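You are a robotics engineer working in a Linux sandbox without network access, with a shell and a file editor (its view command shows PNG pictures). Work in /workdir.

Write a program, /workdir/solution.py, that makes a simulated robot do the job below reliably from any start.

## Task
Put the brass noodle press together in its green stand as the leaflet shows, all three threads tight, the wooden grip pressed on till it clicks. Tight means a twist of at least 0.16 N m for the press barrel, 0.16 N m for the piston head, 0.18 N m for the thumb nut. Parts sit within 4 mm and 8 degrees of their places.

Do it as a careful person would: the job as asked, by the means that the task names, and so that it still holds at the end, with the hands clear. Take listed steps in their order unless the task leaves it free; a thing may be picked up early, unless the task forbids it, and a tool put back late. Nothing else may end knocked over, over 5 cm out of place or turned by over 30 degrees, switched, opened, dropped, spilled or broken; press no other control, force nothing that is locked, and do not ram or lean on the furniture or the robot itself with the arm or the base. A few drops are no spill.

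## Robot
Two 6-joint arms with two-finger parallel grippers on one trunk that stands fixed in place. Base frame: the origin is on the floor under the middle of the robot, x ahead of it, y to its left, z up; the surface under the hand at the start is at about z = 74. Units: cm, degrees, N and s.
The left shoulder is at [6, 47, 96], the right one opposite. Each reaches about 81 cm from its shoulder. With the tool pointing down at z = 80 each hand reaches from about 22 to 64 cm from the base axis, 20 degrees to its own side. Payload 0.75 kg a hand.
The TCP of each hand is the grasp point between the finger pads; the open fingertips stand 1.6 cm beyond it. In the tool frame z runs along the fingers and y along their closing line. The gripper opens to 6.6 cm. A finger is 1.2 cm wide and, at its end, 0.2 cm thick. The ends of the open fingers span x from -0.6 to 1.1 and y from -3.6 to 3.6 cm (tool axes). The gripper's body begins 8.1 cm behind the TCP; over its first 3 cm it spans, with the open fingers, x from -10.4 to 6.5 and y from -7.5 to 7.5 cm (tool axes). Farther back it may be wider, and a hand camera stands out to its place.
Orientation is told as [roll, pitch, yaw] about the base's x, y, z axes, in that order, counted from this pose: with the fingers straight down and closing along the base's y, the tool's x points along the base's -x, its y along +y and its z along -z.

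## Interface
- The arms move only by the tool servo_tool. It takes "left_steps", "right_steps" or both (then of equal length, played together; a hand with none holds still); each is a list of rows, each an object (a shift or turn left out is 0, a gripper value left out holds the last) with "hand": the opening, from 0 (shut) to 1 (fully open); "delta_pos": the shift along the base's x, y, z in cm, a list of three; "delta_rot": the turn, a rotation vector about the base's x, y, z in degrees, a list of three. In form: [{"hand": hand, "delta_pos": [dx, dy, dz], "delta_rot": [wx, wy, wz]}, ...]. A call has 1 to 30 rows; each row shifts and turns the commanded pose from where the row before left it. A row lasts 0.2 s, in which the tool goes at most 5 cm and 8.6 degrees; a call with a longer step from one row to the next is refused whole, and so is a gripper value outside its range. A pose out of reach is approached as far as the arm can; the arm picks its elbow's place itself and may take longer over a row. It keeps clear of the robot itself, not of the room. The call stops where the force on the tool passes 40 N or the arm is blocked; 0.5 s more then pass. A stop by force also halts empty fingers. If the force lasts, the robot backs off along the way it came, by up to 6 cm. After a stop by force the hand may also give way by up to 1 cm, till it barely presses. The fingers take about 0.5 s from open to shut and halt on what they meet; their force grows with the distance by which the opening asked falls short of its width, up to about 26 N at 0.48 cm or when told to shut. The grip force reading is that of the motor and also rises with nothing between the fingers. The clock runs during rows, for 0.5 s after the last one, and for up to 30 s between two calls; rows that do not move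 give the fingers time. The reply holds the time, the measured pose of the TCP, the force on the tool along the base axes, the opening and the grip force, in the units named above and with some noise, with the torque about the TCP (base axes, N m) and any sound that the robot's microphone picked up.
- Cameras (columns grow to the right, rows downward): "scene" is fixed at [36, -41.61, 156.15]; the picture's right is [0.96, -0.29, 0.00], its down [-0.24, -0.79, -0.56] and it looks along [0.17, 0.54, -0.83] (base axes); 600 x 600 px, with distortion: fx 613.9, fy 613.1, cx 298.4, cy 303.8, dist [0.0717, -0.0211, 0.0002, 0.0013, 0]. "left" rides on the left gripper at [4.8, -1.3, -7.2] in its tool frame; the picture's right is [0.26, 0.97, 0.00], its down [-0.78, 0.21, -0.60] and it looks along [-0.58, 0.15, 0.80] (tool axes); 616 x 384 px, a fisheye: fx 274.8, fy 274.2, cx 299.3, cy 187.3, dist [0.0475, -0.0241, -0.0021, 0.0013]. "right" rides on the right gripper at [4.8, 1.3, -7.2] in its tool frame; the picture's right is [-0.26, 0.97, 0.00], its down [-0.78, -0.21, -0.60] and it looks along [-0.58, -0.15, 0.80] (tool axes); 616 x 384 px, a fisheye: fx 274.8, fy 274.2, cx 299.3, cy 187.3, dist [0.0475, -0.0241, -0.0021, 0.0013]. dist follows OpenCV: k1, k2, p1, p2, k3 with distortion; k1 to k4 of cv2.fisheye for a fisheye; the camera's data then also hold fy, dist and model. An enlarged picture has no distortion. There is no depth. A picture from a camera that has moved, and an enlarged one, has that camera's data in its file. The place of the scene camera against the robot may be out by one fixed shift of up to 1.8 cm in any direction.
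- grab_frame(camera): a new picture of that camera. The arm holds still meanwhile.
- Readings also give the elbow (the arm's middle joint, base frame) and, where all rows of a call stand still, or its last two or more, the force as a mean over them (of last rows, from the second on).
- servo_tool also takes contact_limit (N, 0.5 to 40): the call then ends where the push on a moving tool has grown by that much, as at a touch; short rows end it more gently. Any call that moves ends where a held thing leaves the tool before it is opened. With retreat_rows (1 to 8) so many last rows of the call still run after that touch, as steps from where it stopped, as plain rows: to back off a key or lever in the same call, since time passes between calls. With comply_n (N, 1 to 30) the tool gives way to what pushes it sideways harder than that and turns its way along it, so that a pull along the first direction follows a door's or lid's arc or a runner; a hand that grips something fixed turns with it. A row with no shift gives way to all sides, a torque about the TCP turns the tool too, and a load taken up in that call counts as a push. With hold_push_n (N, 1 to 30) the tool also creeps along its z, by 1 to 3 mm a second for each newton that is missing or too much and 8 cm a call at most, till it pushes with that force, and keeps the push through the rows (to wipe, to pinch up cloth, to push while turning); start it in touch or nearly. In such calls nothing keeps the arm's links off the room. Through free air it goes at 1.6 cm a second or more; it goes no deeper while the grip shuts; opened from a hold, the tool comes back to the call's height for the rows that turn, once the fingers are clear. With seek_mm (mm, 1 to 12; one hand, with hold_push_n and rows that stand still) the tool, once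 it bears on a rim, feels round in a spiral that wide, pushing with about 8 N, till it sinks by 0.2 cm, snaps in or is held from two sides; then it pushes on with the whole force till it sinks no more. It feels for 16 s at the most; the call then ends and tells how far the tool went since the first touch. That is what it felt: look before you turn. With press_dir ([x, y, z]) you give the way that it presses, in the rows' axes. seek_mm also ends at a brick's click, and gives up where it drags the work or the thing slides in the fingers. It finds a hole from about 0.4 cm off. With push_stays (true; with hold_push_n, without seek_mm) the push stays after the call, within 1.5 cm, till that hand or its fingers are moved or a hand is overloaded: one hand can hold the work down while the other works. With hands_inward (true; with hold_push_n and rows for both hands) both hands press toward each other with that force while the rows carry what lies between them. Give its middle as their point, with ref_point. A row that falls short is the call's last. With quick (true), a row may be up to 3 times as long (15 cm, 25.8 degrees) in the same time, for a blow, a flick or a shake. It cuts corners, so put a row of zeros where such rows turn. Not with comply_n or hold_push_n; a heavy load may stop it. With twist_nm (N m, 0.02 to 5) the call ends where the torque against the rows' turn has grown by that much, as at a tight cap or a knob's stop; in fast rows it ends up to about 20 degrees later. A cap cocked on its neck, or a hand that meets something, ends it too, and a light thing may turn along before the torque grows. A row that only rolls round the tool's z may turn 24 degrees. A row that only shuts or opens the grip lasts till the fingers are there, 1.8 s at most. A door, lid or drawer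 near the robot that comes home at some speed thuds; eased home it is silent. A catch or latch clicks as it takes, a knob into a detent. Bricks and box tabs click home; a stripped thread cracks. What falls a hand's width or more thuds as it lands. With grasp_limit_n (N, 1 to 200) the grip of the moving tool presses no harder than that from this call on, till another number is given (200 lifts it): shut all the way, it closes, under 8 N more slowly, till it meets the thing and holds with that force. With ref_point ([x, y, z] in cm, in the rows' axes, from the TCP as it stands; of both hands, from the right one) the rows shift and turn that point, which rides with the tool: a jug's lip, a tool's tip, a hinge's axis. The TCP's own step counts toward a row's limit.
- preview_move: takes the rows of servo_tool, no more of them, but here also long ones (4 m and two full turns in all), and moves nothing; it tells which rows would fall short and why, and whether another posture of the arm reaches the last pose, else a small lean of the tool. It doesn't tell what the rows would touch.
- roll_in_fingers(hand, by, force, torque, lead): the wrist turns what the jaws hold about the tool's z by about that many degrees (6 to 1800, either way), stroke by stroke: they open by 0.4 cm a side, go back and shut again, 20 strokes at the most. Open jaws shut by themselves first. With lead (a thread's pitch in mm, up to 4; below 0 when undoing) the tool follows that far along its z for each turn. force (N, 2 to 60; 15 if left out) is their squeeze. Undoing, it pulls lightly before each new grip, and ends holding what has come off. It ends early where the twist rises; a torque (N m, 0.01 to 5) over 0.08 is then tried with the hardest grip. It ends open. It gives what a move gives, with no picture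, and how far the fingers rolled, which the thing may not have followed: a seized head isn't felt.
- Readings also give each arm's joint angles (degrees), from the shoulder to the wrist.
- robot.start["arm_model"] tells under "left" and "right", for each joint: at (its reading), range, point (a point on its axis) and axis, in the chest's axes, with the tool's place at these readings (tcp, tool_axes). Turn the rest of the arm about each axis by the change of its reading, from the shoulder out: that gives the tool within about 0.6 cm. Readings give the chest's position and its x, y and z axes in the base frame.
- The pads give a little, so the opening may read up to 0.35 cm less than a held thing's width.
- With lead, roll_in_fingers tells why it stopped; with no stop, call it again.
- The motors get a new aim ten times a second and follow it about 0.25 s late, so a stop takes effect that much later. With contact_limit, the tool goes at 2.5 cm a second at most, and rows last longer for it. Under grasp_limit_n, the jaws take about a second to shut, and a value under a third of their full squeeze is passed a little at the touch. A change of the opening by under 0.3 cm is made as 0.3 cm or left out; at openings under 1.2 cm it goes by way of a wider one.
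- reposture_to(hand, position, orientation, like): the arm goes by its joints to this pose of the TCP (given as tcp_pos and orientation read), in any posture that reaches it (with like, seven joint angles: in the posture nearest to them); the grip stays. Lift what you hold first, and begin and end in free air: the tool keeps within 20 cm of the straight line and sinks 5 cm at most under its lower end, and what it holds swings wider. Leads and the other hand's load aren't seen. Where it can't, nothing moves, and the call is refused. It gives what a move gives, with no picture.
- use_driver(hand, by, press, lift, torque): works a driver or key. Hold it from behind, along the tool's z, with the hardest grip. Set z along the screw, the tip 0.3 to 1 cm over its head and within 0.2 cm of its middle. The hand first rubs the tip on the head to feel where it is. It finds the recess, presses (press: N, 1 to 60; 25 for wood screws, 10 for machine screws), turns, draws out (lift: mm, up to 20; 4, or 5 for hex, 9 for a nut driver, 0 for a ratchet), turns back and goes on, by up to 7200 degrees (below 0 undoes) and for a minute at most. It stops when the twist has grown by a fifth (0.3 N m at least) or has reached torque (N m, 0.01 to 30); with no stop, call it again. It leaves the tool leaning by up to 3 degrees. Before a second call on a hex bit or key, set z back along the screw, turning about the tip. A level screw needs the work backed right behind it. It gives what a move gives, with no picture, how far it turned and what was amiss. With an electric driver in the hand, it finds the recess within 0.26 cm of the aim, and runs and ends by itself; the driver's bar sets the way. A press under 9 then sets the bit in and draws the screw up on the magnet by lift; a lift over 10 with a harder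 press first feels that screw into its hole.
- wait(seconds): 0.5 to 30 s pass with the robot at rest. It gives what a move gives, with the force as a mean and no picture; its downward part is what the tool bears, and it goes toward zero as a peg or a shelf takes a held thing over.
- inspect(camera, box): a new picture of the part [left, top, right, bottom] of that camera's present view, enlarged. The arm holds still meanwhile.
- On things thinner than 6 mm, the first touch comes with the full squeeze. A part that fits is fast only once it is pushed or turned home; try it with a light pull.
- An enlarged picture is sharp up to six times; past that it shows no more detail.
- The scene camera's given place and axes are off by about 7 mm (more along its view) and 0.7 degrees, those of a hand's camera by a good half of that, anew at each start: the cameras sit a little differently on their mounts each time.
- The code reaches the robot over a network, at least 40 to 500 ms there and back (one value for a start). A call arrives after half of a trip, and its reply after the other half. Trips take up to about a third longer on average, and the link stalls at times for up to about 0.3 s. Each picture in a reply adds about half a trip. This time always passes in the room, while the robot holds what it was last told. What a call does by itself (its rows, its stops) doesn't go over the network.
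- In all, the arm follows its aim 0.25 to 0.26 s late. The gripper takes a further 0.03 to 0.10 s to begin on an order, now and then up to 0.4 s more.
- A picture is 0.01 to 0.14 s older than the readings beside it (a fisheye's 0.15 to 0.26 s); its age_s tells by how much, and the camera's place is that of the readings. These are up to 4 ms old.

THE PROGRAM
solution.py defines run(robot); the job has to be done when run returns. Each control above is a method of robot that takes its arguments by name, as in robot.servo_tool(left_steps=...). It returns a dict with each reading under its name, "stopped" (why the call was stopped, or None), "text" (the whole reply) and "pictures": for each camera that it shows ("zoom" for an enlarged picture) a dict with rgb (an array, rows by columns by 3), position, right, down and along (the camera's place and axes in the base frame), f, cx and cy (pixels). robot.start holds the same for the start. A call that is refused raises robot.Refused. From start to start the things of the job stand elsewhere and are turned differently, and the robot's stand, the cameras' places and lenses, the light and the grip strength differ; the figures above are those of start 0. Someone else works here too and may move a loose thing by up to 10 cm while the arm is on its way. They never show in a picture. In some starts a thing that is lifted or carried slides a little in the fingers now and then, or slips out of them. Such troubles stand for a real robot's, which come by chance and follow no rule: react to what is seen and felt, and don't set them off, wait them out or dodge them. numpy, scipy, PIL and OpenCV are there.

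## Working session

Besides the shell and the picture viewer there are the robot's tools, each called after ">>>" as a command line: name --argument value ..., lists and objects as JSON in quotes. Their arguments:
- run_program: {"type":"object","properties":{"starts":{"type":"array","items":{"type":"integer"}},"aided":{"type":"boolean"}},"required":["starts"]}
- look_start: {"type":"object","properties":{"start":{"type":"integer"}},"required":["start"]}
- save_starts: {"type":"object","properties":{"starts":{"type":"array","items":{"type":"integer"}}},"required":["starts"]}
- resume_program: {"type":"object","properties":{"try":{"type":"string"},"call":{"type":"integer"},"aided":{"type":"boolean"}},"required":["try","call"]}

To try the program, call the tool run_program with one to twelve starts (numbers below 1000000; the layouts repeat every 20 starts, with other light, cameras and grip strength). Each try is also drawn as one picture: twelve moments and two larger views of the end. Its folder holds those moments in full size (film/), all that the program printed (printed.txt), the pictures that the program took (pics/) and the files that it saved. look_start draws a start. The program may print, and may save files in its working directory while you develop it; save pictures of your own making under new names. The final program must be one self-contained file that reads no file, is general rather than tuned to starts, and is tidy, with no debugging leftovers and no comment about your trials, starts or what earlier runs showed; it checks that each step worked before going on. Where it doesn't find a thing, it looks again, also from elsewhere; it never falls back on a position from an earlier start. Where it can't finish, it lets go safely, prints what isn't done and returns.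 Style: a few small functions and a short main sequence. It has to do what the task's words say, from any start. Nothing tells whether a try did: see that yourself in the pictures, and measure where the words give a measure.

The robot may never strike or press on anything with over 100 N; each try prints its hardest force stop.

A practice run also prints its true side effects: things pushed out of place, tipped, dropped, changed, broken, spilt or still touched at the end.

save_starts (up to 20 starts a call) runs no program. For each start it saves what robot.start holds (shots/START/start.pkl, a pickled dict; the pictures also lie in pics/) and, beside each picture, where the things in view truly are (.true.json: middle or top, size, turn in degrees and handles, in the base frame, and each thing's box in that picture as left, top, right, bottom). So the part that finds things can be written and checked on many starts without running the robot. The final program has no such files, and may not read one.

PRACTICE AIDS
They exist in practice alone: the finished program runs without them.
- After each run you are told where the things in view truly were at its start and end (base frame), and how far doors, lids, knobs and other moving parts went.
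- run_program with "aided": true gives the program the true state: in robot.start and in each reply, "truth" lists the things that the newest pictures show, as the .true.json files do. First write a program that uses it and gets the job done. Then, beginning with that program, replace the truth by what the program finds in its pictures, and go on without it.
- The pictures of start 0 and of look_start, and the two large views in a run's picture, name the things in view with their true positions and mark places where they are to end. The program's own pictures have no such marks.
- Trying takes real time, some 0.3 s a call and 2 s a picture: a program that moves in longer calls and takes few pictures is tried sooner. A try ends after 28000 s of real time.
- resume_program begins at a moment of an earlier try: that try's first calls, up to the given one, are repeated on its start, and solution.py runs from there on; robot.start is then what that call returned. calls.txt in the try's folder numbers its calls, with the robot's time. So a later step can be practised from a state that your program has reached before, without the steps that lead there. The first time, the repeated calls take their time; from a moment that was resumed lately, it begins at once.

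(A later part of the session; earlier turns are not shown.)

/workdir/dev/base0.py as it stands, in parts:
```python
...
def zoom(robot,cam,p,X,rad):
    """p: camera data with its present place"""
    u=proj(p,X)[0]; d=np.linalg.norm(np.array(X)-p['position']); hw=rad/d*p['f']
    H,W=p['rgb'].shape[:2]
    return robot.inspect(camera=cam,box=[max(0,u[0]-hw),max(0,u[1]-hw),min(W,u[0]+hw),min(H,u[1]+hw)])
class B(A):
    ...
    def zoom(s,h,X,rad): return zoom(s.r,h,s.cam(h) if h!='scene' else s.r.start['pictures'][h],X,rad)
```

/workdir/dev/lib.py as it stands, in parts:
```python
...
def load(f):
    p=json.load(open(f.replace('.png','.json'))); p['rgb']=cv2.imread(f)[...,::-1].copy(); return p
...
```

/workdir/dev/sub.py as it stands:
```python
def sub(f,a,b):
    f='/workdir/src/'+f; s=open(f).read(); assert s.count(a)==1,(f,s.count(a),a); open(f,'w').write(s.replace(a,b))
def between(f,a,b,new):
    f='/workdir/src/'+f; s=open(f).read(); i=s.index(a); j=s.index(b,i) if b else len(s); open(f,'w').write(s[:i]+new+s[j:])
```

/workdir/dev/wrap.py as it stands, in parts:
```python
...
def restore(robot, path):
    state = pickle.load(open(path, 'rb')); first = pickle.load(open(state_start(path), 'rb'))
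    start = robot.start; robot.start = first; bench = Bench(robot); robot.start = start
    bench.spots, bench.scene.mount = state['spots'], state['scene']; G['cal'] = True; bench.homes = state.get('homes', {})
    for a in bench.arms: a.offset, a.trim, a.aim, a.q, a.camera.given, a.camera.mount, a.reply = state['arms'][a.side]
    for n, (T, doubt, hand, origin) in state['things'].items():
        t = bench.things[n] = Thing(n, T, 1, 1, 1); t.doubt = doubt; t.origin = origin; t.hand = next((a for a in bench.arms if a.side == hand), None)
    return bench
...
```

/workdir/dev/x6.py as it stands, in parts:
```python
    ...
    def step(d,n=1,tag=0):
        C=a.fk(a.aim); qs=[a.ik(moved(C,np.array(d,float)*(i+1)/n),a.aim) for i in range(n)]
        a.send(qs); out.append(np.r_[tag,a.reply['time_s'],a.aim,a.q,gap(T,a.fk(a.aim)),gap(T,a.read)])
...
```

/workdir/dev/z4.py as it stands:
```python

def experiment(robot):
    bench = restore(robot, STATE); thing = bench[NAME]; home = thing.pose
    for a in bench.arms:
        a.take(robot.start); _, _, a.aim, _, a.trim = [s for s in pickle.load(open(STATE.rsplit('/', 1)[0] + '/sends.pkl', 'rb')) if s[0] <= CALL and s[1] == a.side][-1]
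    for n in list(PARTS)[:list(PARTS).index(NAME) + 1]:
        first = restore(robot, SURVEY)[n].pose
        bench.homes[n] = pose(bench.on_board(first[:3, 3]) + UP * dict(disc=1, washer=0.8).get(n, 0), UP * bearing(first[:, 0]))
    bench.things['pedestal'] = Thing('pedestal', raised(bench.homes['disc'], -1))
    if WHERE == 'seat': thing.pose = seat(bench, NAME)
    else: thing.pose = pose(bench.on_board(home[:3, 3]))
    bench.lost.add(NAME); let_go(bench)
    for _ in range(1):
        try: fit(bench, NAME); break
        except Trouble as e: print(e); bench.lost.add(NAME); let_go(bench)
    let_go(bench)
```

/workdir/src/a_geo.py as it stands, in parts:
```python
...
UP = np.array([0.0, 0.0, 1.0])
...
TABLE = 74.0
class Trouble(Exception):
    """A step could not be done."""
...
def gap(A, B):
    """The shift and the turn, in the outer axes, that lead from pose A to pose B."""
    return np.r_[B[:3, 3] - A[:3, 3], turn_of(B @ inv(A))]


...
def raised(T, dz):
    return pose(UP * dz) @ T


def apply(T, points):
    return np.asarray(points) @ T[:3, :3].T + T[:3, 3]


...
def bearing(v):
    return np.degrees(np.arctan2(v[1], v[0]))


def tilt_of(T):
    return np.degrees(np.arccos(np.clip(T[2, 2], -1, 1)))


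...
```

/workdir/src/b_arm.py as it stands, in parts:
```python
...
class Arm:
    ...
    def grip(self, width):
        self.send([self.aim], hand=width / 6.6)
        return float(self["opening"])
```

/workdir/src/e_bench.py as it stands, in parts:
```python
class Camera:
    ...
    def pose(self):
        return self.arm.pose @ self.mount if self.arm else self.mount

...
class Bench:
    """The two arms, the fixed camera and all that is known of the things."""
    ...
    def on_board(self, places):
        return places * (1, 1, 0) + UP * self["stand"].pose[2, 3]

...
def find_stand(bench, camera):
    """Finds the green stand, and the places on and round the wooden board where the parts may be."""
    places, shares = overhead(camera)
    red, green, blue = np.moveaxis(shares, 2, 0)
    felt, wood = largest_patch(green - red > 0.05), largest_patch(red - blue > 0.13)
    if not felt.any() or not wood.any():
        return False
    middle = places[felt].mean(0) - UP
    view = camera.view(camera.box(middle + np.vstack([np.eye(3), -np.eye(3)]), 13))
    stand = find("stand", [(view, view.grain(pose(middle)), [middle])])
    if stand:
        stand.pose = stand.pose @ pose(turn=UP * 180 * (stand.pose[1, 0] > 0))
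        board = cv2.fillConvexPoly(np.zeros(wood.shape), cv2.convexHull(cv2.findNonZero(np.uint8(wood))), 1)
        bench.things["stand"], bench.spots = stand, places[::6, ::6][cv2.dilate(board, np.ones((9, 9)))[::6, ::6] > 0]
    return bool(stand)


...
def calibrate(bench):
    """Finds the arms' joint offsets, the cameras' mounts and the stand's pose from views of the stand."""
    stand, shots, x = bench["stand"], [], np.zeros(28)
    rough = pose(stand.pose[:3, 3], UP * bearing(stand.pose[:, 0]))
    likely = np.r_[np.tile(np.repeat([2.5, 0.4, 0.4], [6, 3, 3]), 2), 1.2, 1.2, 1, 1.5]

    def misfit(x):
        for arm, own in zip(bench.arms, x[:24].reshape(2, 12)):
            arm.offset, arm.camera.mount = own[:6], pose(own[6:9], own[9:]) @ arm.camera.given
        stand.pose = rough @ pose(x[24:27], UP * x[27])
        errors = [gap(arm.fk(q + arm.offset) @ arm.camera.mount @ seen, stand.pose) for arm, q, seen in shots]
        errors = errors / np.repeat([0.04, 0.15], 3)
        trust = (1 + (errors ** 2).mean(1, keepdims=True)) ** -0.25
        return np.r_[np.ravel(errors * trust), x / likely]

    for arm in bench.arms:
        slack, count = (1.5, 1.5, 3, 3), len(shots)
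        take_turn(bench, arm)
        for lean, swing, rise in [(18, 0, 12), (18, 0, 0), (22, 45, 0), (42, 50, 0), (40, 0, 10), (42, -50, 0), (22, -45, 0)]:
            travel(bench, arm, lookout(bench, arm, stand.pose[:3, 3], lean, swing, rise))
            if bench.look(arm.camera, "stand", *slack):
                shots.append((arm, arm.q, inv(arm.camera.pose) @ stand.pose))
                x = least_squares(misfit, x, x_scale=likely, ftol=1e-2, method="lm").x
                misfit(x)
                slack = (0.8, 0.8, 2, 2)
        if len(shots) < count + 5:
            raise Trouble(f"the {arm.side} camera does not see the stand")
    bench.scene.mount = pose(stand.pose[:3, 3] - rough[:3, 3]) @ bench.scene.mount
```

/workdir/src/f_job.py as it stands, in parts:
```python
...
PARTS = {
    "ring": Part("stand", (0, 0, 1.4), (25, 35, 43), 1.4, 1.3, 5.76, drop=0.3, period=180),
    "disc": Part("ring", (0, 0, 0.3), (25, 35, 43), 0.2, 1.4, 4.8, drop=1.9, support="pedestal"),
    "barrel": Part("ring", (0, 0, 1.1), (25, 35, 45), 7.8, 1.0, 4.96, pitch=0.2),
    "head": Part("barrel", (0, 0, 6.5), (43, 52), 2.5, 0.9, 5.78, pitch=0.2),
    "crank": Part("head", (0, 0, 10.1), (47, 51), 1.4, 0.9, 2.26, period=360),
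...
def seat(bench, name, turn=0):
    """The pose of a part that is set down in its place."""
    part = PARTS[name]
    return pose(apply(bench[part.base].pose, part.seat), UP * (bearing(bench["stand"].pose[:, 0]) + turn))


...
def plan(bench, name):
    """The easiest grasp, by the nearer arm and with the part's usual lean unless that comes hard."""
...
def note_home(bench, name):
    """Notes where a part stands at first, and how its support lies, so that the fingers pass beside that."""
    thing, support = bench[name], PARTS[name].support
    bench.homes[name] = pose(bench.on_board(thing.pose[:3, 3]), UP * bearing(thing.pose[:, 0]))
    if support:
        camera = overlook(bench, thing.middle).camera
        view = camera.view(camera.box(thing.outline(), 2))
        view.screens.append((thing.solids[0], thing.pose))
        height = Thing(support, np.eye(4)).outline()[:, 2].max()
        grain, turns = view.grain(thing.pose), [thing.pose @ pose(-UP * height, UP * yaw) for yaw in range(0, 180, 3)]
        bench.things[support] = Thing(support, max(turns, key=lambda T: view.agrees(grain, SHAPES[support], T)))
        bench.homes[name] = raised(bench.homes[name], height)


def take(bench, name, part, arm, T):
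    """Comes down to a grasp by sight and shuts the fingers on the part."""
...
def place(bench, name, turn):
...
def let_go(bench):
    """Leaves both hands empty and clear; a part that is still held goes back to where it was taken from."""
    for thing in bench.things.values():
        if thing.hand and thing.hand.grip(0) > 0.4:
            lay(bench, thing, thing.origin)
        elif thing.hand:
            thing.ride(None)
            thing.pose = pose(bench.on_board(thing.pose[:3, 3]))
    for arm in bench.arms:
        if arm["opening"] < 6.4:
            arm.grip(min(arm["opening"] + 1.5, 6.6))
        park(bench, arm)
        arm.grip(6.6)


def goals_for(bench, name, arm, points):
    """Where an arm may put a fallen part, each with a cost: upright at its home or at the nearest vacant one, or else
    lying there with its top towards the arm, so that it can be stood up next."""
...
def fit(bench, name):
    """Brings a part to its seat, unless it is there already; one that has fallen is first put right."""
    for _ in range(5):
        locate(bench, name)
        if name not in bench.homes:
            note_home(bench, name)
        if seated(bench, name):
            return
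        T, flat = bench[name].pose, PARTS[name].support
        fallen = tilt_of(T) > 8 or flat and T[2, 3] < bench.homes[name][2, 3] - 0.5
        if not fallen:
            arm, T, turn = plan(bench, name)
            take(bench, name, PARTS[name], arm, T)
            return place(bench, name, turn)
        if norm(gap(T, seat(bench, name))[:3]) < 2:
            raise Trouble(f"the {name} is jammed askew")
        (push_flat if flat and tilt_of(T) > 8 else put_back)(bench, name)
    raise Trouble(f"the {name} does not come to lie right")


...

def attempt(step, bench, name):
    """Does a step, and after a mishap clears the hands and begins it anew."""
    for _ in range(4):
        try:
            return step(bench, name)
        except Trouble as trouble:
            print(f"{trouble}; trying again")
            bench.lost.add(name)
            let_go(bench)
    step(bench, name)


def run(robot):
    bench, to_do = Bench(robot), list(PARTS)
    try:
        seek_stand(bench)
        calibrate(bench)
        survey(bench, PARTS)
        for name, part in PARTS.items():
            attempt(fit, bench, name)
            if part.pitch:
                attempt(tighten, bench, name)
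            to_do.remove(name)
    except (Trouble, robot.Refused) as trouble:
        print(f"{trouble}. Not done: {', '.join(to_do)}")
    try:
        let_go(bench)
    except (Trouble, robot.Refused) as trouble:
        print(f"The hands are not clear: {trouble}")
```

View /tmp/m.png

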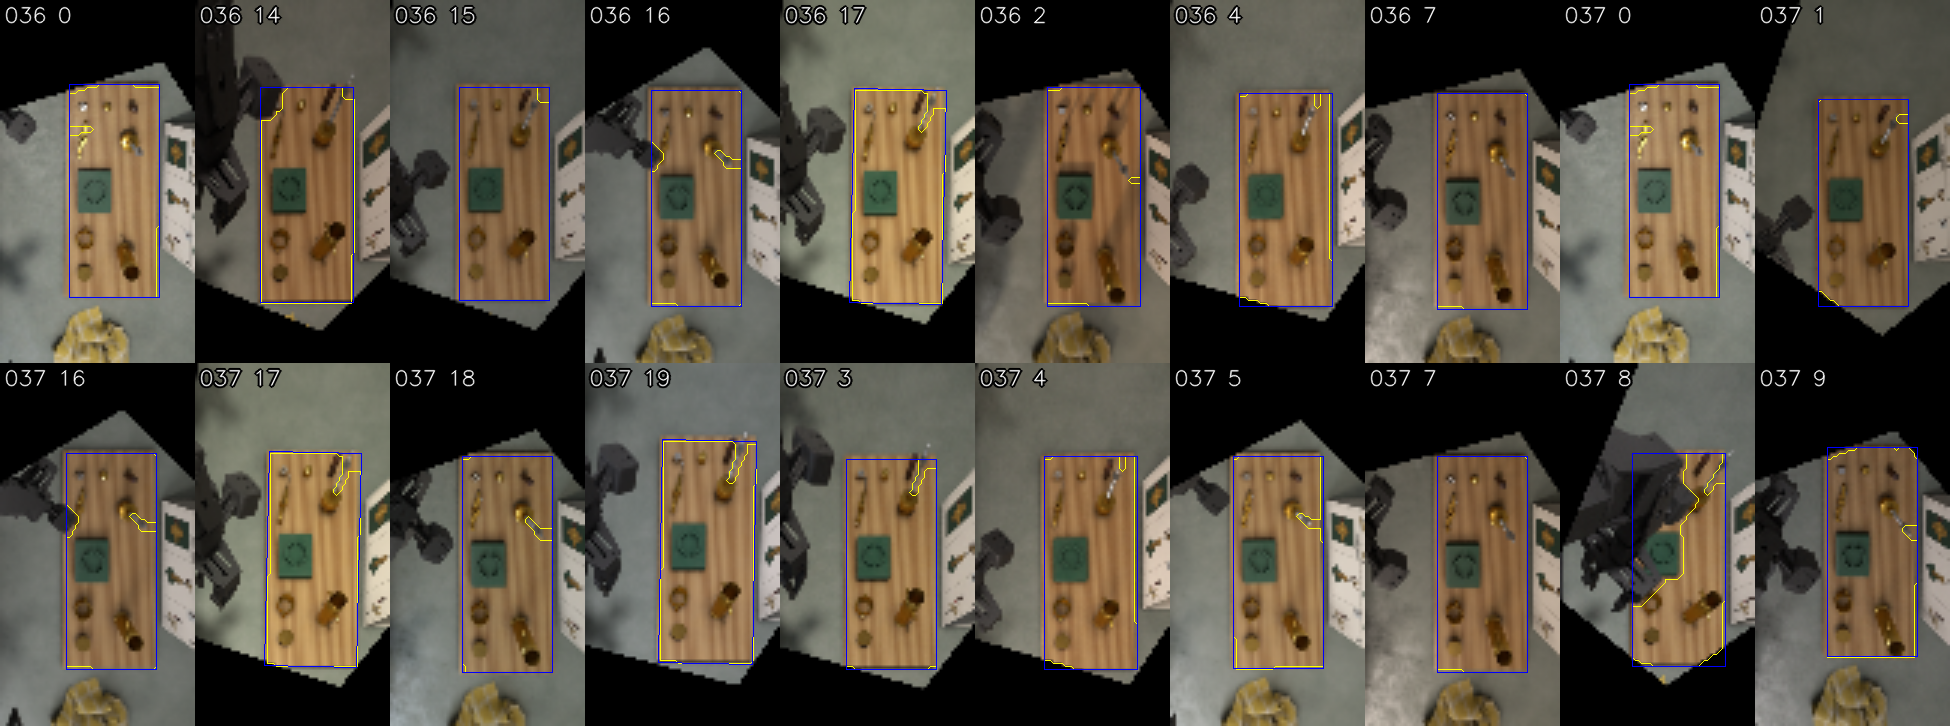

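```bash
cd /workdir; cat > /tmp/e1.py <<'EOF'
exec(open('/workdir/dev/sub.py').read())
between('e_bench.py', '        board = cv2.fillConvexPoly', '    return bool(stand)', '''        centre, sides, angle = cv2.minAreaRect(np.float32(places[wood][:, :2]))
        grid = product(*[np.linspace(3 - side / 2, side / 2 - 3, round(side / 5.8)) for side in sides], [0])
        bench.things["stand"], bench.spots = stand, apply(pose((*centre, TABLE), UP * angle), list(grid))
''')
sub('e_bench.py','and the places on and round the wooden board where the parts may be','and places all over the wooden board at which to look for the parts')
sub('e_bench.py','''    bench.scene.mount = pose(stand.pose[:3, 3] - rough[:3, 3]) @ bench.scene.mount''','''    shift = stand.pose[:3, 3] - rough[:3, 3]
    bench.scene.mount, bench.spots = pose(shift) @ bench.scene.mount, bench.spots + shift''')
sub('f_job.py','''    bench.homes[name] = pose(bench.on_board(thing.pose[:3, 3]), UP * bearing(thing.pose[:, 0]))
''','''    bench.homes[name] = pose(thing.pose[:3, 3], UP * bearing(thing.pose[:, 0]))
''')
sub('f_job.py','''        bench.homes[name] = raised(bench.homes[name], height)
''','')
sub('f_job.py','bench.homes[name][2, 3] - 0.5','bench.homes[name][2, 3] - 0.4')
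EOF
python3 /tmp/e1.py; cat > dev/f7.py <<'EOF'
exec(open('/workdir/dev/lib.py').read())
for r in ['runs/037_start8','runs/037_start19','runs/036_start14']:
    fs=iter(sorted(glob.glob(r+'/pics/*zoom.png')))
    robot=types.SimpleNamespace(start=pickle.load(open(r+'/start.pkl','rb')),inspect=lambda **k:dict(pictures=dict(zoom=load(next(fs)))))
    b=Bench(robot); print(find_stand(b,b.scene),len(b.spots),b.spots.min(0),b.spots.max(0))
EOF
python3 dev/f7.py; ./mk.sh dev/wrap.py /tmp/cfg.py dev/z4.py; python3 - <<'EOF'
s=open('/workdir/dev/z4.py').read()
s=s.replace("first = restore(robot, SURVEY)[n].pose","first = restore(robot, SURVEY).things.get(n, thing).pose")
open('/workdir/dev/z4.py','w').write(s)
EOF
./mk.sh dev/wrap.py /tmp/cfg.py dev/z4.py; cat /tmp/cfg.py
```

```text
True 60 [ 47. -27.  74.] [72. 38. 74.]
True 65 [ 47.53 -31.34  74.  ] [74.18 37.37 74.  ]
STATE='/workdir/runs/037_start8/state_516_survey_.pkl'; SURVEY='/workdir/runs/037_start8/state_42_survey_.pkl'; NAME='crank'; WHERE='home'; CALL=537Traceback (most recent call last):
  File "/workdir/dev/f7.py", line 4, in <module>
    robot=types.SimpleNamespace(start=pickle.load(open(r+'/start.pkl','rb')),inspect=lambda **k:dict(pictures=dict(zoom=load(next(fs)))))
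                                                  ~~~~^^^^^^^^^^^^^^^^^^^^^
FileNotFoundError: [Errno 2] No such file or directory: 'runs/036_start14/start.pkl'
```

>>> resume_program --try "037_start8" --call 537 --aided true

```text
start 8: the program ran to its end; ended at 1403 s after 83 calls; force stops 0; side effects: none; picture: runs/048_start8/film.png
truly, at the start (base frame, cm): lugged ring middle [48.1, 20.0, 75.6], turned -80.0 degrees; noodle disc middle [48.1, 31.0, 76.0], turned -90.0 degrees; press crank middle [47.1, -13.2, 76.7], turned -78.0 degrees; steel washer middle [47.1, -24.0, 75.8], turned -90.0 degrees; press barrel middle [61.1, 24.0, 79.1], turned -105.0 degrees; piston head middle [62.1, -13.0, 81.3], turned -90.0 degrees; thumb nut middle [55.1, -24.0, 75.8], turned -90.0 degrees; crank grip middle [63.1, -24.0, 77.1], turned -90.0 degrees; press stand middle [51.1, 4.0, 75.9], turned -90.0 degrees; press board middle [57.1, 4.0, 74.9], turned -90.0 degrees
truly, at the end (base frame, cm): lugged ring middle [51.2, 3.9, 77.0], turned -93.0 degrees; noodle disc middle [51.1, 3.9, 76.7], turned -39.0 degrees; press crank middle [49.4, -14.3, 76.7], turned -132.0 degrees; steel washer middle [47.2, -24.1, 75.8], turned -90.0 degrees; press barrel middle [51.2, 3.9, 81.0], turned 179.0 degrees; piston head middle [51.2, 3.9, 89.2], turned -72.0 degrees; thumb nut middle [55.2, -24.1, 75.8], turned -90.0 degrees; crank grip middle [63.2, -24.1, 77.1], turned -90.0 degrees; yellow napkin middle [52.6, 56.5, 75.6], its own corners [[56.7, 60.0, 74.1], [61.0, 49.7, 75.0], [53.3, 43.6, 74.1], [39.4, 67.2, 74.1]], 34% lying open; press stand middle [51.2, 3.9, 75.9], turned -90.0 degrees
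the crank is no longer under the hand
calls 84 real 374
```

```bash
cd /workdir; cut -c1-220 runs/048_start8/notes.txt | head -120
```

```text
let_go [''] call 0 t=1175.0
    grip left calls 1-1 6.6 -> 6.61 
    grip right calls 2-2 6.6 -> 6.61 
fit ['', 'crank'] call 2 t=1177.5
locate ['', 'crank'] call 2 t=1177.5
search_round ['', 'crank'] call 2 t=1177.5
   search True [ 50.98 -12.48  75.82] tilt 90 dir 14 TRUE [50.5, -12.1, 76.0] yaw -76.0 tilt 90
  look 9 right crank  True m=0.63 moved [-0.13 -0.    0.06  0.11  0.01  0.05] sd [0.01 0.04 0.01] ERR [ 0.1  -0.09  0.15 -0.19 89.87 90.  ]
put_back ['', 'crank'] call 9 t=None
take ['', 'crank', '', 'right', ''] call 9 t=None
    grip right calls 10-10 3.0 -> 3.0 TRUE [50.5, -12.1, 76.0] yaw -76.0 tilt 90
  look 13 right crank  True m=0.66 moved [-0.08 -0.02 -0.06  0.12  0.12  0.22] sd [0.01 0.02 0.01] ERR [ 0.02 -0.1   0.09  0.04 89.96 90.  ]
    settle right calls 14-16 miss [-0.01 -0.04  0.11] rot [-0.34 -0.02  0.33]
  look 17 right crank  True m=0.58 moved [-0.02  0.    0.05  0.01  0.17 -0.07] sd [0.01 0.03 0.02] ERR [ 0.01 -0.1   0.13 -0.02 90.13 90.  ]
    settle right calls 18-17 miss [-0.01 -0.    0.14] rot [-0.26 -0.09  0.31]
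    lower right calls 18-21 miss [0.13 0.12 0.16] F [-5.  -2.3  3.3]
    grip right calls 22-22 0 -> 0.7 TRUE [50.6, -12.2, 76.1] yaw -77.0 tilt 90
lay ['', '', ''] call 22 t=1260.1
  look 25 right crank held True m=0.37 moved [ 0.    0.15  0.15 -2.41  1.55 -1.26] sd [0.09 0.18 0.1 ] ERR [ 0.27  0.    1.8  -0.46 86.71 87.  ]
    settle right calls 26-28 miss [ 0.08 -0.05  0.03] rot [-0.71  1.   -0.12]
    lower right calls 29-34 miss [-0.   -0.09 -0.33] F [-4.2 -2.   5.6]
    grip right calls 35-35 2.2 -> 2.18 TRUE [47.1, -13.5, 76.0] yaw 121.0 tilt 90
locate ['', 'crank'] call 35 t=1289.5
  look 37 right crank  True m=0.65 moved [-0.08 -0.17 -0.03  2.63  1.23  0.57] sd [0.01 0.04 0.02] ERR [ 0.02  0.02  0.11 -0.46 90.17 90.  ]
put_back ['', 'crank'] call 37 t=None
take ['', 'crank', '', 'right', ''] call 37 t=None
    grip right calls 38-38 3.0 -> 3.0 TRUE [47.1, -13.5, 76.0] yaw 121.0 tilt 90
  look 40 right crank  True m=0.68 moved [0.06 0.11 0.09 1.01 0.57 0.36] sd [0.01 0.01 0.02] ERR [ 0.09  0.12  0.2  -0.11 90.19 90.  ]
    settle right calls 41-43 miss [-0.05 -0.07  0.02] rot [ 0.34 -0.06 -0.19]
  look 44 right crank  True m=0.67 moved [-0.04  0.02  0.02  0.03  0.03  0.1 ] sd [0.01 0.01 0.02] ERR [ 0.05  0.13  0.21 -0.01 90.18 90.  ]
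    settle right calls 45-45 miss [0.05 0.08 0.03] rot [ 0.29 -0.12 -0.16]
    lower right calls 46-53 miss [-0.23 -0.13 -0.19] F [-1.4 -1.7  0.9]
    grip right calls 54-54 0 -> 0.7 TRUE [47.0, -13.4, 76.0] yaw 121.0 tilt 90
lay ['', '', ''] call 54 t=1330.9
  look 58 right crank held False m=0.20 moved [ 0.1  -1.54 -0.17  8.44 -9.77  2.66] sd [0.12 0.08 0.27] ERR [-2.46 -0.26 -0.5  33.96 12.47  7.  ]
    settle right calls 59-61 miss [-0.01 -0.02 -0.02] rot [ 0.16  0.06 -0.31]
    lower right calls 62-68 miss [-0.3  -0.13 -0.2 ] F [-1.  -0.8 -0.8]
    grip right calls 69-69 2.2 -> 2.21 TRUE [49.4, -14.3, 76.7] yaw -132.0 tilt 0
locate ['', 'crank'] call 69 t=1360.4
  look 73 right crank  True m=0.21 moved [  1.62  -0.95   0.47   4.98  18.11 -14.98] sd [0.04 0.05 0.09] ERR [-0.04 -0.18  0.55  9.64 18.44  0.  ]
plan ['', 'crank'] call 73 t=None
   plan right heading 2 turn 0
take ['', 'crank', '', 'right', ''] call 73 t=None
    grip right calls 74-74 4.46 -> 4.51 TRUE [49.4, -14.3, 76.7] yaw -132.0 tilt 0
  look 77 right crank  False m=0.22 moved [-0.16  0.14  0.13  0.39  0.55 -2.5 ] sd [0.01 0.02 0.02] ERR [-0.04  0.06  0.28 15.31  0.5   0.  ]
take TROUBLE the crank is no longer under the hand call 77
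fit TROUBLE the crank is no longer under the hand call 77
let_go [''] call 77 t=None
    grip left calls 78-78 6.6 -> 6.61 TRUE [49.4, -14.3, 76.7] yaw -132.0 tilt 0
    grip right calls 79-79 6.01 -> 6.02 TRUE [49.4, -14.3, 76.7] yaw -132.0 tilt 0
    grip right calls 81-81 6.6 -> 6.61 TRUE [49.4, -14.3, 76.7] yaw -132.0 tilt 0
let_go [''] call 81 t=1400.2
    grip left calls 82-82 6.6 -> 6.61 TRUE [49.4, -14.3, 76.7] yaw -132.0 tilt 0
    grip right calls 83-83 6.6 -> 6.61 TRUE [49.4, -14.3, 76.7] yaw -132.0 tilt 0
```

```bash
cd /workdir; cat > /tmp/e1.py <<'EOF'
exec(open('/workdir/dev/sub.py').read())
sub('f_job.py','''    arm.grip(6.6)
    bench.lost.add(name)


def fit(''','''    arm.grip(6.6)


def fit(''')
between('f_job.py', '        T, flat = bench[name].pose, PARTS[name].support', '    raise Trouble(f"the {name} does not come to lie right")', '''        T, flat = bench[name].pose, PARTS[name].support
        tipped, low = tilt_of(T) > 8, flat and T[2, 3] < bench.homes[name][2, 3] - 0.4
        if not (tipped or low) or norm(gap(T, seat(bench, name))[:3]) < 2:
            arm, T, turn = plan(bench, name)
            take(bench, name, PARTS[name], arm, T)
            return place(bench, name, turn)
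        (push_flat if flat and tipped else put_back)(bench, name)
        bench.lost.add(name)
''')
between('f_job.py', 'def attempt(', 'def run(robot)', '''def attempt(step, bench, name):
    """Does a step, and after a mishap clears the hands and begins it anew."""
    for mishaps in range(6):
        try:
            if mishaps:
                let_go(bench)
            return step(bench, name)
        except Trouble as trouble:
            print(f"Mishap: {trouble}")
            bench.lost.add(name)
    raise Trouble(f"the {name} has gone wrong too often")


''')
EOF
python3 /tmp/e1.py; ./mk.sh dev/wrap.py; awk 'length>120 {print FILENAME":"FNR": "length}' src/*.py
```

```text
src/d_see.py:34: 122
src/d_see.py:47: 130
src/d_see.py:65: 121
src/e_bench.py:20: 123
src/e_bench.py:276: 126
src/f_job.py:239: 123
src/f_job.py:276: 123
```

>>> run_program --starts '[20,21,22,23,24,25,26,27,28,29,30,31]' --aided true

```text
start 20: the program ran to its end; ended at 2237 s after 896 calls; force stops 0; side effects: none; picture: runs/049_start20/film.png
truly, at the start (base frame, cm): lugged ring middle [48.1, 20.0, 75.6], turned -80.0 degrees; noodle disc middle [48.1, 31.0, 76.0], turned -90.0 degrees; press crank middle [47.1, -13.2, 76.7], turned -78.0 degrees; steel washer middle [47.1, -24.0, 75.8], turned -90.0 degrees; press barrel middle [61.1, 24.0, 79.1], turned -105.0 degrees; piston head middle [62.1, -13.0, 81.3], turned -90.0 degrees; thumb nut middle [55.1, -24.0, 75.8], turned -90.0 degrees; crank grip middle [63.1, -24.0, 77.1], turned -90.0 degrees; press stand middle [51.1, 4.0, 75.9], turned -90.0 degrees; press board middle [57.1, 4.0, 74.9], turned -90.0 degrees
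truly, at the end (base frame, cm): lugged ring middle [51.3, 3.8, 77.0], turned -90.0 degrees; noodle disc middle [51.2, 3.9, 76.7], turned 160.0 degrees; press crank middle [51.3, 3.8, 94.7], turned -73.0 degrees; steel washer middle [51.3, 3.8, 94.5], turned -33.0 degrees; press barrel middle [51.3, 3.8, 81.0], turned -176.0 degrees; piston head middle [51.3, 3.8, 89.2], turned -64.0 degrees; thumb nut middle [51.3, 3.8, 95.5], turned -118.0 degrees; crank grip middle [52.9, -1.1, 95.9], turned -98.0 degrees; yellow napkin middle [52.6, 56.5, 75.6], its own corners [[56.7, 60.0, 74.1], [61.0, 49.7, 75.0], [53.3, 43.6, 74.1], [39.4, 67.2, 74.1]], 34% lying open; press stand middle [51.2, 3.9, 75.9], turned -90.0 degrees
Mishap: the right arm was stopped: stopped in row 4 (right hand): the held thing left the tool; the commanded pose is now the measured one
Mishap: the grip does not go into its place
Mishap: the grip is no longer under the hand
calls 897 real 4369

start 21: the program ran to its end; ended at 1548 s after 593 calls; force stops 0; side effects: none; picture: runs/049_start21/film.png
truly, at the start (base frame, cm): lugged ring middle [48.1, 20.0, 75.6], turned -80.0 degrees; noodle disc middle [48.1, 31.0, 76.0], turned -90.0 degrees; press crank middle [47.1, -13.2, 76.7], turned -78.0 degrees; steel washer middle [47.1, -24.0, 75.8], turned -90.0 degrees; press barrel middle [61.1, 24.0, 79.1], turned -105.0 degrees; piston head middle [62.1, -13.0, 81.3], turned -90.0 degrees; thumb nut middle [55.1, -24.0, 75.8], turned -90.0 degrees; crank grip middle [63.1, -24.0, 77.1], turned -90.0 degrees; press stand middle [51.1, 4.0, 75.9], turned -90.0 degrees; press board middle [57.1, 4.0, 74.9], turned -90.0 degrees
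truly, at the end (base frame, cm): lugged ring middle [51.2, 4.1, 77.0], turned -93.0 degrees; noodle disc middle [51.2, 4.2, 76.7], turned -171.0 degrees; press crank middle [51.2, 4.1, 94.7], turned -90.0 degrees; steel washer middle [47.2, -24.0, 75.8], turned -90.0 degrees; press barrel middle [51.2, 4.1, 81.0], turned -136.0 degrees; piston head middle [51.2, 4.1, 89.2], turned -111.0 degrees; thumb nut middle [55.2, -24.0, 75.8], turned -90.0 degrees; crank grip middle [63.2, -24.0, 77.1], turned -90.0 degrees; yellow napkin middle [52.6, 56.5, 75.6], its own corners [[56.7, 60.0, 74.1], [61.0, 49.7, 75.0], [53.3, 43.6, 74.1], [39.4, 67.2, 74.1]], 34% lying open; press stand middle [51.2, 4.1, 75.9], turned -90.0 degrees
Mishap: the barrel is no longer under the hand
Mishap: the washer is not to be seen
Mishap: the left arm cannot reach [ 66.   6. 100.]
Mishap: the washer is not to be seen
Mishap: the left arm cannot reach [ 68.  11. 100.]
Mishap: the left arm cannot reach [ 69.  11. 100.]
Mishap: the left arm cannot reach [ 68.  10. 100.]
the washer has gone wrong too often. Not done: washer, nut, grip
calls 594 real 3151

start 22: the program ran to its end; ended at 1768 s after 677 calls; force stops 0; side effects: none; picture: runs/049_start22/film.png
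truly, at the start (base frame, cm): lugged ring middle [48.1, 20.0, 75.6], turned -80.0 degrees; noodle disc middle [48.1, 31.0, 76.0], turned -90.0 degrees; press crank middle [47.1, -13.2, 76.7], turned -78.0 degrees; steel washer middle [47.1, -24.0, 75.8], turned -90.0 degrees; press barrel middle [61.1, 24.0, 79.1], turned -105.0 degrees; piston head middle [62.1, -13.0, 81.3], turned -90.0 degrees; thumb nut middle [55.1, -24.0, 75.8], turned -90.0 degrees; crank grip middle [63.1, -24.0, 77.1], turned -90.0 degrees; press stand middle [51.1, 4.0, 75.9], turned -90.0 degrees; press board middle [57.1, 4.0, 74.9], turned -90.0 degrees
truly, at the end (base frame, cm): lugged ring middle [51.2, 4.0, 77.0], turned -92.0 degrees; noodle disc middle [51.1, 4.0, 76.7], turned 179.0 degrees; press crank middle [51.2, 4.0, 94.7], turned -89.0 degrees; steel washer middle [51.2, 4.0, 94.5], turned -8.0 degrees; press barrel middle [51.2, 4.0, 81.0], turned 176.0 degrees; piston head middle [51.2, 4.0, 89.2], turned -65.0 degrees; thumb nut middle [51.2, 4.0, 95.5], turned -144.0 degrees; crank grip middle [51.3, -1.2, 95.9], turned -77.0 degrees; yellow napkin middle [52.6, 56.5, 75.6], its own corners [[56.7, 60.0, 74.1], [61.0, 49.7, 75.0], [53.3, 43.6, 74.1], [39.4, 67.2, 74.1]], 34% lying open; press stand middle [51.2, 4.0, 75.9], turned -90.0 degrees
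calls 678 real 3713

start 23: the program ran to its end; ended at 1634 s after 670 calls; force stops 0; side effects: none; picture: runs/049_start23/film.png
truly, at the start (base frame, cm): lugged ring middle [48.1, 20.0, 75.6], turned -80.0 degrees; noodle disc middle [48.1, 31.0, 76.0], turned -90.0 degrees; press crank middle [47.1, -13.2, 76.7], turned -78.0 degrees; steel washer middle [47.1, -24.0, 75.8], turned -90.0 degrees; press barrel middle [61.1, 24.0, 79.1], turned -105.0 degrees; piston head middle [62.1, -13.0, 81.3], turned -90.0 degrees; thumb nut middle [55.1, -24.0, 75.8], turned -90.0 degrees; crank grip middle [63.1, -24.0, 77.1], turned -90.0 degrees; press stand middle [51.1, 4.0, 75.9], turned -90.0 degrees; press board middle [57.1, 4.0, 74.9], turned -90.0 degrees
truly, at the end (base frame, cm): lugged ring middle [51.3, 4.0, 77.0], turned -91.0 degrees; noodle disc middle [51.2, 4.1, 76.7], turned 159.0 degrees; press crank middle [51.3, 4.0, 94.7], turned -89.0 degrees; steel washer middle [51.3, 4.0, 94.5], turned -35.0 degrees; press barrel middle [51.3, 4.0, 81.0], turned -178.0 degrees; piston head middle [51.3, 4.0, 89.2], turned -59.0 degrees; thumb nut middle [51.3, 4.0, 95.5], turned -120.0 degrees; crank grip middle [51.4, -1.2, 95.9], turned -93.0 degrees; yellow napkin middle [52.6, 56.5, 75.6], its own corners [[56.7, 60.0, 74.1], [61.0, 49.7, 75.0], [53.3, 43.6, 74.1], [39.4, 67.2, 74.1]], 34% lying open; press stand middle [51.2, 4.0, 75.9], turned -90.0 degrees
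calls 671 real 3367

start 24: the program ran to its end; ended at 774 s after 272 calls; force stops 0; side effects: none; picture: runs/049_start24/film.png
truly, at the start (base frame, cm): lugged ring middle [48.1, 20.0, 75.6], turned -80.0 degrees; noodle disc middle [48.1, 31.0, 76.0], turned -90.0 degrees; press crank middle [47.1, -13.2, 76.7], turned -78.0 degrees; steel washer middle [47.1, -24.0, 75.8], turned -90.0 degrees; press barrel middle [61.1, 24.0, 79.1], turned -105.0 degrees; piston head middle [62.1, -13.0, 81.3], turned -90.0 degrees; thumb nut middle [55.1, -24.0, 75.8], turned -90.0 degrees; crank grip middle [63.1, -24.0, 77.1], turned -90.0 degrees; press stand middle [51.1, 4.0, 75.9], turned -90.0 degrees; press board middle [57.1, 4.0, 74.9], turned -90.0 degrees
truly, at the end (base frame, cm): lugged ring middle [51.0, 4.0, 77.0], turned -90.0 degrees; noodle disc middle [51.1, 4.1, 76.7], turned -176.0 degrees; press crank middle [47.1, -13.2, 76.7], turned -78.0 degrees; steel washer middle [47.1, -24.0, 75.8], turned -90.0 degrees; press barrel middle [61.1, 24.0, 79.1], turned -105.0 degrees; piston head middle [62.1, -13.0, 81.3], turned -90.0 degrees; thumb nut middle [55.1, -24.0, 75.8], turned -90.0 degrees; crank grip middle [63.1, -24.0, 77.1], turned -90.0 degrees; yellow napkin middle [52.6, 56.5, 75.6], its own corners [[56.7, 60.0, 74.1], [61.0, 49.7, 75.0], [53.3, 43.6, 74.1], [39.4, 67.2, 74.1]], 34% lying open; press stand middle [51.1, 4.0, 75.9], turned -90.0 degrees
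Mishap: the disc is not in its place
Mishap: the fingers missed the disc
Mishap: the fingers missed the disc
Mishap: the fingers missed the disc
Mishap: the fingers missed the disc
Mishap: the fingers missed the disc
the disc has gone wrong too often. Not done: disc, barrel, head, crank, washer, nut, grip
calls 273 real 1197

start 25: the program ran to its end; ended at 1917 s after 729 calls; force stops 0; side effects: none; picture: runs/049_start25/film.png
truly, at the start (base frame, cm): lugged ring middle [48.1, 20.0, 75.6], turned -80.0 degrees; noodle disc middle [48.1, 31.0, 76.0], turned -90.0 degrees; press crank middle [47.1, -13.2, 76.7], turned -78.0 degrees; steel washer middle [47.1, -24.0, 75.8], turned -90.0 degrees; press barrel middle [61.1, 24.0, 79.1], turned -105.0 degrees; piston head middle [62.1, -13.0, 81.3], turned -90.0 degrees; thumb nut middle [55.1, -24.0, 75.8], turned -90.0 degrees; crank grip middle [63.1, -24.0, 77.1], turned -90.0 degrees; press stand middle [51.1, 4.0, 75.9], turned -90.0 degrees; press board middle [57.1, 4.0, 74.9], turned -90.0 degrees
truly, at the end (base frame, cm): lugged ring middle [51.2, 4.1, 77.0], turned -93.0 degrees; noodle disc middle [51.3, 4.1, 76.7], turned -66.0 degrees; press crank middle [51.2, 4.1, 94.7], turned -88.0 degrees; steel washer middle [51.3, 4.1, 94.5], turned -51.0 degrees; press barrel middle [51.2, 4.1, 81.1], turned -127.0 degrees; piston head middle [51.2, 4.1, 89.2], turned -65.0 degrees; thumb nut middle [51.2, 4.1, 95.5], turned -130.0 degrees; crank grip middle [51.5, -1.1, 95.9], turned -83.0 degrees; yellow napkin middle [52.6, 56.5, 75.6], its own corners [[56.7, 60.0, 74.1], [61.0, 49.7, 75.0], [53.3, 43.6, 74.1], [39.4, 67.2, 74.1]], 34% lying open; press stand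 middle [51.2, 4.1, 75.9], turned -90.0 degrees
Mishap: the left arm was stopped: stopped in row 7 (left hand): the held thing left the tool; the commanded pose is now the measured one
calls 730 real 3578

start 26: the program ran to its end; ended at 1734 s after 659 calls; force stops 0; side effects: none; picture: runs/049_start26/film.png
truly, at the start (base frame, cm): lugged ring middle [48.1, 20.0, 75.6], turned -80.0 degrees; noodle disc middle [48.1, 31.0, 76.0], turned -90.0 degrees; press crank middle [47.1, -13.2, 76.7], turned -78.0 degrees; steel washer middle [47.1, -24.0, 75.8], turned -90.0 degrees; press barrel middle [61.1, 24.0, 79.1], turned -105.0 degrees; piston head middle [62.1, -13.0, 81.3], turned -90.0 degrees; thumb nut middle [55.1, -24.0, 75.8], turned -90.0 degrees; crank grip middle [63.1, -24.0, 77.1], turned -90.0 degrees; press stand middle [51.1, 4.0, 75.9], turned -90.0 degrees; press board middle [57.1, 4.0, 74.9], turned -90.0 degrees
truly, at the end (base frame, cm): lugged ring middle [51.3, 4.0, 77.0], turned -93.0 degrees; noodle disc middle [51.3, 4.2, 76.7], turned 176.0 degrees; press crank middle [51.3, 4.0, 94.7], turned -90.0 degrees; steel washer middle [51.3, 4.1, 94.5], turned -39.0 degrees; press barrel middle [51.3, 4.0, 81.0], turned -179.0 degrees; piston head middle [51.3, 4.0, 89.2], turned -64.0 degrees; thumb nut middle [51.3, 4.0, 95.5], turned -121.0 degrees; crank grip middle [51.3, -1.2, 95.9], turned -6.0 degrees; yellow napkin middle [52.6, 56.5, 75.6], its own corners [[56.7, 60.0, 74.1], [61.0, 49.7, 75.0], [53.3, 43.6, 74.1], [39.4, 67.2, 74.1]], 34% lying open; press stand middle [51.3, 4.0, 75.9], turned -90.0 degrees
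calls 660 real 3475

start 27: the program ran to its end; ended at 1789 s after 696 calls; force stops 0; side effects: none; picture: runs/049_start27/film.png
truly, at the start (base frame, cm): lugged ring middle [48.1, 20.0, 75.6], turned -80.0 degrees; noodle disc middle [48.1, 31.0, 76.0], turned -90.0 degrees; press crank middle [47.1, -13.2, 76.7], turned -78.0 degrees; steel washer middle [47.1, -24.0, 75.8], turned -90.0 degrees; press barrel middle [61.1, 24.0, 79.1], turned -105.0 degrees; piston head middle [62.1, -13.0, 81.3], turned -90.0 degrees; thumb nut middle [55.1, -24.0, 75.8], turned -90.0 degrees; crank grip middle [63.1, -24.0, 77.1], turned -90.0 degrees; press stand middle [51.1, 4.0, 75.9], turned -90.0 degrees; press board middle [57.1, 4.0, 74.9], turned -90.0 degrees
truly, at the end (base frame, cm): lugged ring middle [51.2, 3.8, 77.0], turned -93.0 degrees; noodle disc middle [51.3, 3.7, 76.7], turned -62.0 degrees; press crank middle [51.2, 3.8, 94.7], turned -90.0 degrees; steel washer middle [51.2, 3.8, 94.5], turned -45.0 degrees; press barrel middle [51.2, 3.8, 81.1], turned -125.0 degrees; piston head middle [51.2, 3.8, 89.2], turned -70.0 degrees; thumb nut middle [51.2, 3.8, 95.5], turned -120.0 degrees; crank grip middle [51.2, -1.4, 95.9], turned -83.0 degrees; yellow napkin middle [52.6, 56.5, 75.6], its own corners [[56.7, 60.0, 74.1], [61.0, 49.7, 75.0], [53.3, 43.6, 74.1], [39.4, 67.2, 74.1]], 34% lying open; press stand middle [51.2, 3.9, 75.9], turned -90.0 degrees
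Mishap: the ring is no longer under the hand
Mishap: the head is not seen in the hand
calls 697 real 3409

start 28: the program ran to its end; ended at 2077 s after 748 calls; force stops 0; side effects: none; picture: runs/049_start28/film.png
truly, at the start (base frame, cm): lugged ring middle [48.1, 20.0, 75.6], turned -80.0 degrees; noodle disc middle [48.1, 31.0, 76.0], turned -90.0 degrees; press crank middle [47.1, -13.2, 76.7], turned -78.0 degrees; steel washer middle [47.1, -24.0, 75.8], turned -90.0 degrees; press barrel middle [61.1, 24.0, 79.1], turned -105.0 degrees; piston head middle [62.1, -13.0, 81.3], turned -90.0 degrees; thumb nut middle [55.1, -24.0, 75.8], turned -90.0 degrees; crank grip middle [63.1, -24.0, 77.1], turned -90.0 degrees; press stand middle [51.1, 4.0, 75.9], turned -90.0 degrees; press board middle [57.1, 4.0, 74.9], turned -90.0 degrees
truly, at the end (base frame, cm): lugged ring middle [51.2, 3.9, 77.0], turned -92.0 degrees; noodle disc middle [51.1, 3.8, 76.7], turned -52.0 degrees; press crank middle [51.2, 3.9, 94.7], turned -90.0 degrees; steel washer middle [51.1, 3.9, 94.5], turned -33.0 degrees; press barrel middle [51.2, 3.9, 81.0], turned -175.0 degrees; piston head middle [51.2, 3.9, 89.2], turned -70.0 degrees; thumb nut middle [51.2, 3.9, 95.5], turned -126.0 degrees; crank grip middle [51.2, -1.3, 95.9], turned -14.0 degrees; yellow napkin middle [52.6, 56.5, 75.6], its own corners [[56.7, 60.0, 74.1], [61.0, 49.7, 75.0], [53.3, 43.6, 74.1], [39.4, 67.2, 74.1]], 34% lying open; press stand middle [51.2, 3.9, 75.9], turned -90.0 degrees
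Mishap: the left arm was stopped: stopped in row 6 (left hand): the held thing left the tool; the commanded pose is now the measured one
Mishap: the right arm was stopped: stopped in row 4 (right hand): the held thing left the tool; the commanded pose is now the measured one
calls 749 real 3792

start 29: the program ran to its end; ended at 1691 s after 683 calls; force stops 0; side effects: none; picture: runs/049_start29/film.png
truly, at the start (base frame, cm): lugged ring middle [48.1, 20.0, 75.6], turned -80.0 degrees; noodle disc middle [48.1, 31.0, 76.0], turned -90.0 degrees; press crank middle [47.1, -13.2, 76.7], turned -78.0 degrees; steel washer middle [47.1, -24.0, 75.8], turned -90.0 degrees; press barrel middle [61.1, 24.0, 79.1], turned -105.0 degrees; piston head middle [62.1, -13.0, 81.3], turned -90.0 degrees; thumb nut middle [55.1, -24.0, 75.8], turned -90.0 degrees; crank grip middle [63.1, -24.0, 77.1], turned -90.0 degrees; press stand middle [51.1, 4.0, 75.9], turned -90.0 degrees; press board middle [57.1, 4.0, 74.9], turned -90.0 degrees
truly, at the end (base frame, cm): lugged ring middle [51.2, 3.9, 77.0], turned -92.0 degrees; noodle disc middle [51.2, 4.0, 76.7], turned 173.0 degrees; press crank middle [51.2, 3.9, 94.7], turned -90.0 degrees; steel washer middle [51.2, 3.9, 94.5], turned -40.0 degrees; press barrel middle [51.2, 3.9, 81.0], turned -180.0 degrees; piston head middle [51.2, 3.9, 89.2], turned -70.0 degrees; thumb nut middle [51.2, 3.9, 95.5], turned -86.0 degrees; crank grip middle [51.3, -1.3, 95.9], turned -13.0 degrees; yellow napkin middle [52.6, 56.5, 75.6], its own corners [[56.7, 60.0, 74.1], [61.0, 49.7, 75.0], [53.3, 43.6, 74.1], [39.4, 67.2, 74.1]], 34% lying open; press stand middle [51.2, 3.9, 75.9], turned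 -90.0 degrees
Mishap: the right arm was stopped: stopped in row 6 (right hand): the held thing left the tool; the commanded pose is now the measured one
calls 684 real 3346

start 30: the program ran to its end; ended at 1632 s after 651 calls; force stops 0; side effects: none; picture: runs/049_start30/film.png
truly, at the start (base frame, cm): lugged ring middle [48.1, 20.0, 75.6], turned -80.0 degrees; noodle disc middle [48.1, 31.0, 76.0], turned -90.0 degrees; press crank middle [47.1, -13.2, 76.7], turned -78.0 degrees; steel washer middle [47.1, -24.0, 75.8], turned -90.0 degrees; press barrel middle [61.1, 24.0, 79.1], turned -105.0 degrees; piston head middle [62.1, -13.0, 81.3], turned -90.0 degrees; thumb nut middle [55.1, -24.0, 75.8], turned -90.0 degrees; crank grip middle [63.1, -24.0, 77.1], turned -90.0 degrees; press stand middle [51.1, 4.0, 75.9], turned -90.0 degrees; press board middle [57.1, 4.0, 74.9], turned -90.0 degrees; yellow napkin middle [52.6, 56.5, 75.6], its own corners [[56.6, 60.0, 74.1], [61.0, 49.7, 75.0], [53.2, 43.6, 74.1], [39.3, 67.3, 74.1]], 34% lying open
truly, at the end (base frame, cm): lugged ring middle [51.2, 4.0, 77.0], turned -92.0 degrees; noodle disc middle [51.2, 4.2, 76.7], turned -179.0 degrees; press crank middle [51.2, 4.0, 94.7], turned -88.0 degrees; steel washer middle [51.2, 4.1, 94.5], turned -44.0 degrees; press barrel middle [51.2, 4.0, 81.0], turned 179.0 degrees; piston head middle [51.2, 4.0, 89.2], turned -66.0 degrees; thumb nut middle [51.2, 4.0, 95.5], turned -120.0 degrees; crank grip middle [51.4, -1.2, 95.9], turned -82.0 degrees; yellow napkin middle [52.6, 56.5, 75.6], its own corners [[56.6, 60.0, 74.1], [61.0, 49.7, 75.0], [53.2, 43.6, 74.1], [39.3, 67.3, 74.1]], 34% lying open; press stand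 middle [51.2, 4.0, 75.9], turned -90.0 degrees
calls 652 real 3391

start 31: the program ran to its end; ended at 2096 s after 710 calls; force stops 0; side effects: none; picture: runs/049_start31/film.png
truly, at the start (base frame, cm): lugged ring middle [48.1, 20.0, 75.6], turned -80.0 degrees; noodle disc middle [48.1, 31.0, 76.0], turned -90.0 degrees; press crank middle [47.1, -13.2, 76.7], turned -78.0 degrees; steel washer middle [47.1, -24.0, 75.8], turned -90.0 degrees; press barrel middle [61.1, 24.0, 79.1], turned -105.0 degrees; piston head middle [62.1, -13.0, 81.3], turned -90.0 degrees; thumb nut middle [55.1, -24.0, 75.8], turned -90.0 degrees; crank grip middle [63.1, -24.0, 77.1], turned -90.0 degrees; press stand middle [51.1, 4.0, 75.9], turned -90.0 degrees; press board middle [57.1, 4.0, 74.9], turned -90.0 degrees
truly, at the end (base frame, cm): lugged ring middle [51.2, 4.0, 77.0], turned -92.0 degrees; noodle disc middle [51.2, 4.0, 76.7], turned 180.0 degrees; press crank middle [51.2, 4.0, 94.7], turned -90.0 degrees; steel washer middle [51.2, 4.0, 94.5], turned -16.0 degrees; press barrel middle [51.2, 4.0, 81.0], turned -180.0 degrees; piston head middle [51.2, 4.0, 89.2], turned -67.0 degrees; thumb nut middle [51.2, 4.0, 95.5], turned -120.0 degrees; crank grip middle [51.2, -1.2, 95.9], turned -21.0 degrees; yellow napkin middle [52.6, 56.5, 75.6], its own corners [[56.6, 60.0, 74.1], [61.0, 49.7, 75.0], [53.2, 43.6, 74.1], [39.3, 67.3, 74.1]], 34% lying open; press stand middle [51.2, 4.0, 75.9], turned -90.0 degrees
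Mishap: the left arm was stopped: stopped in row 4 (left hand): the held thing left the tool; the commanded pose is now the measured one
Mishap: the ring is no longer under the hand
calls 711 real 3794
```

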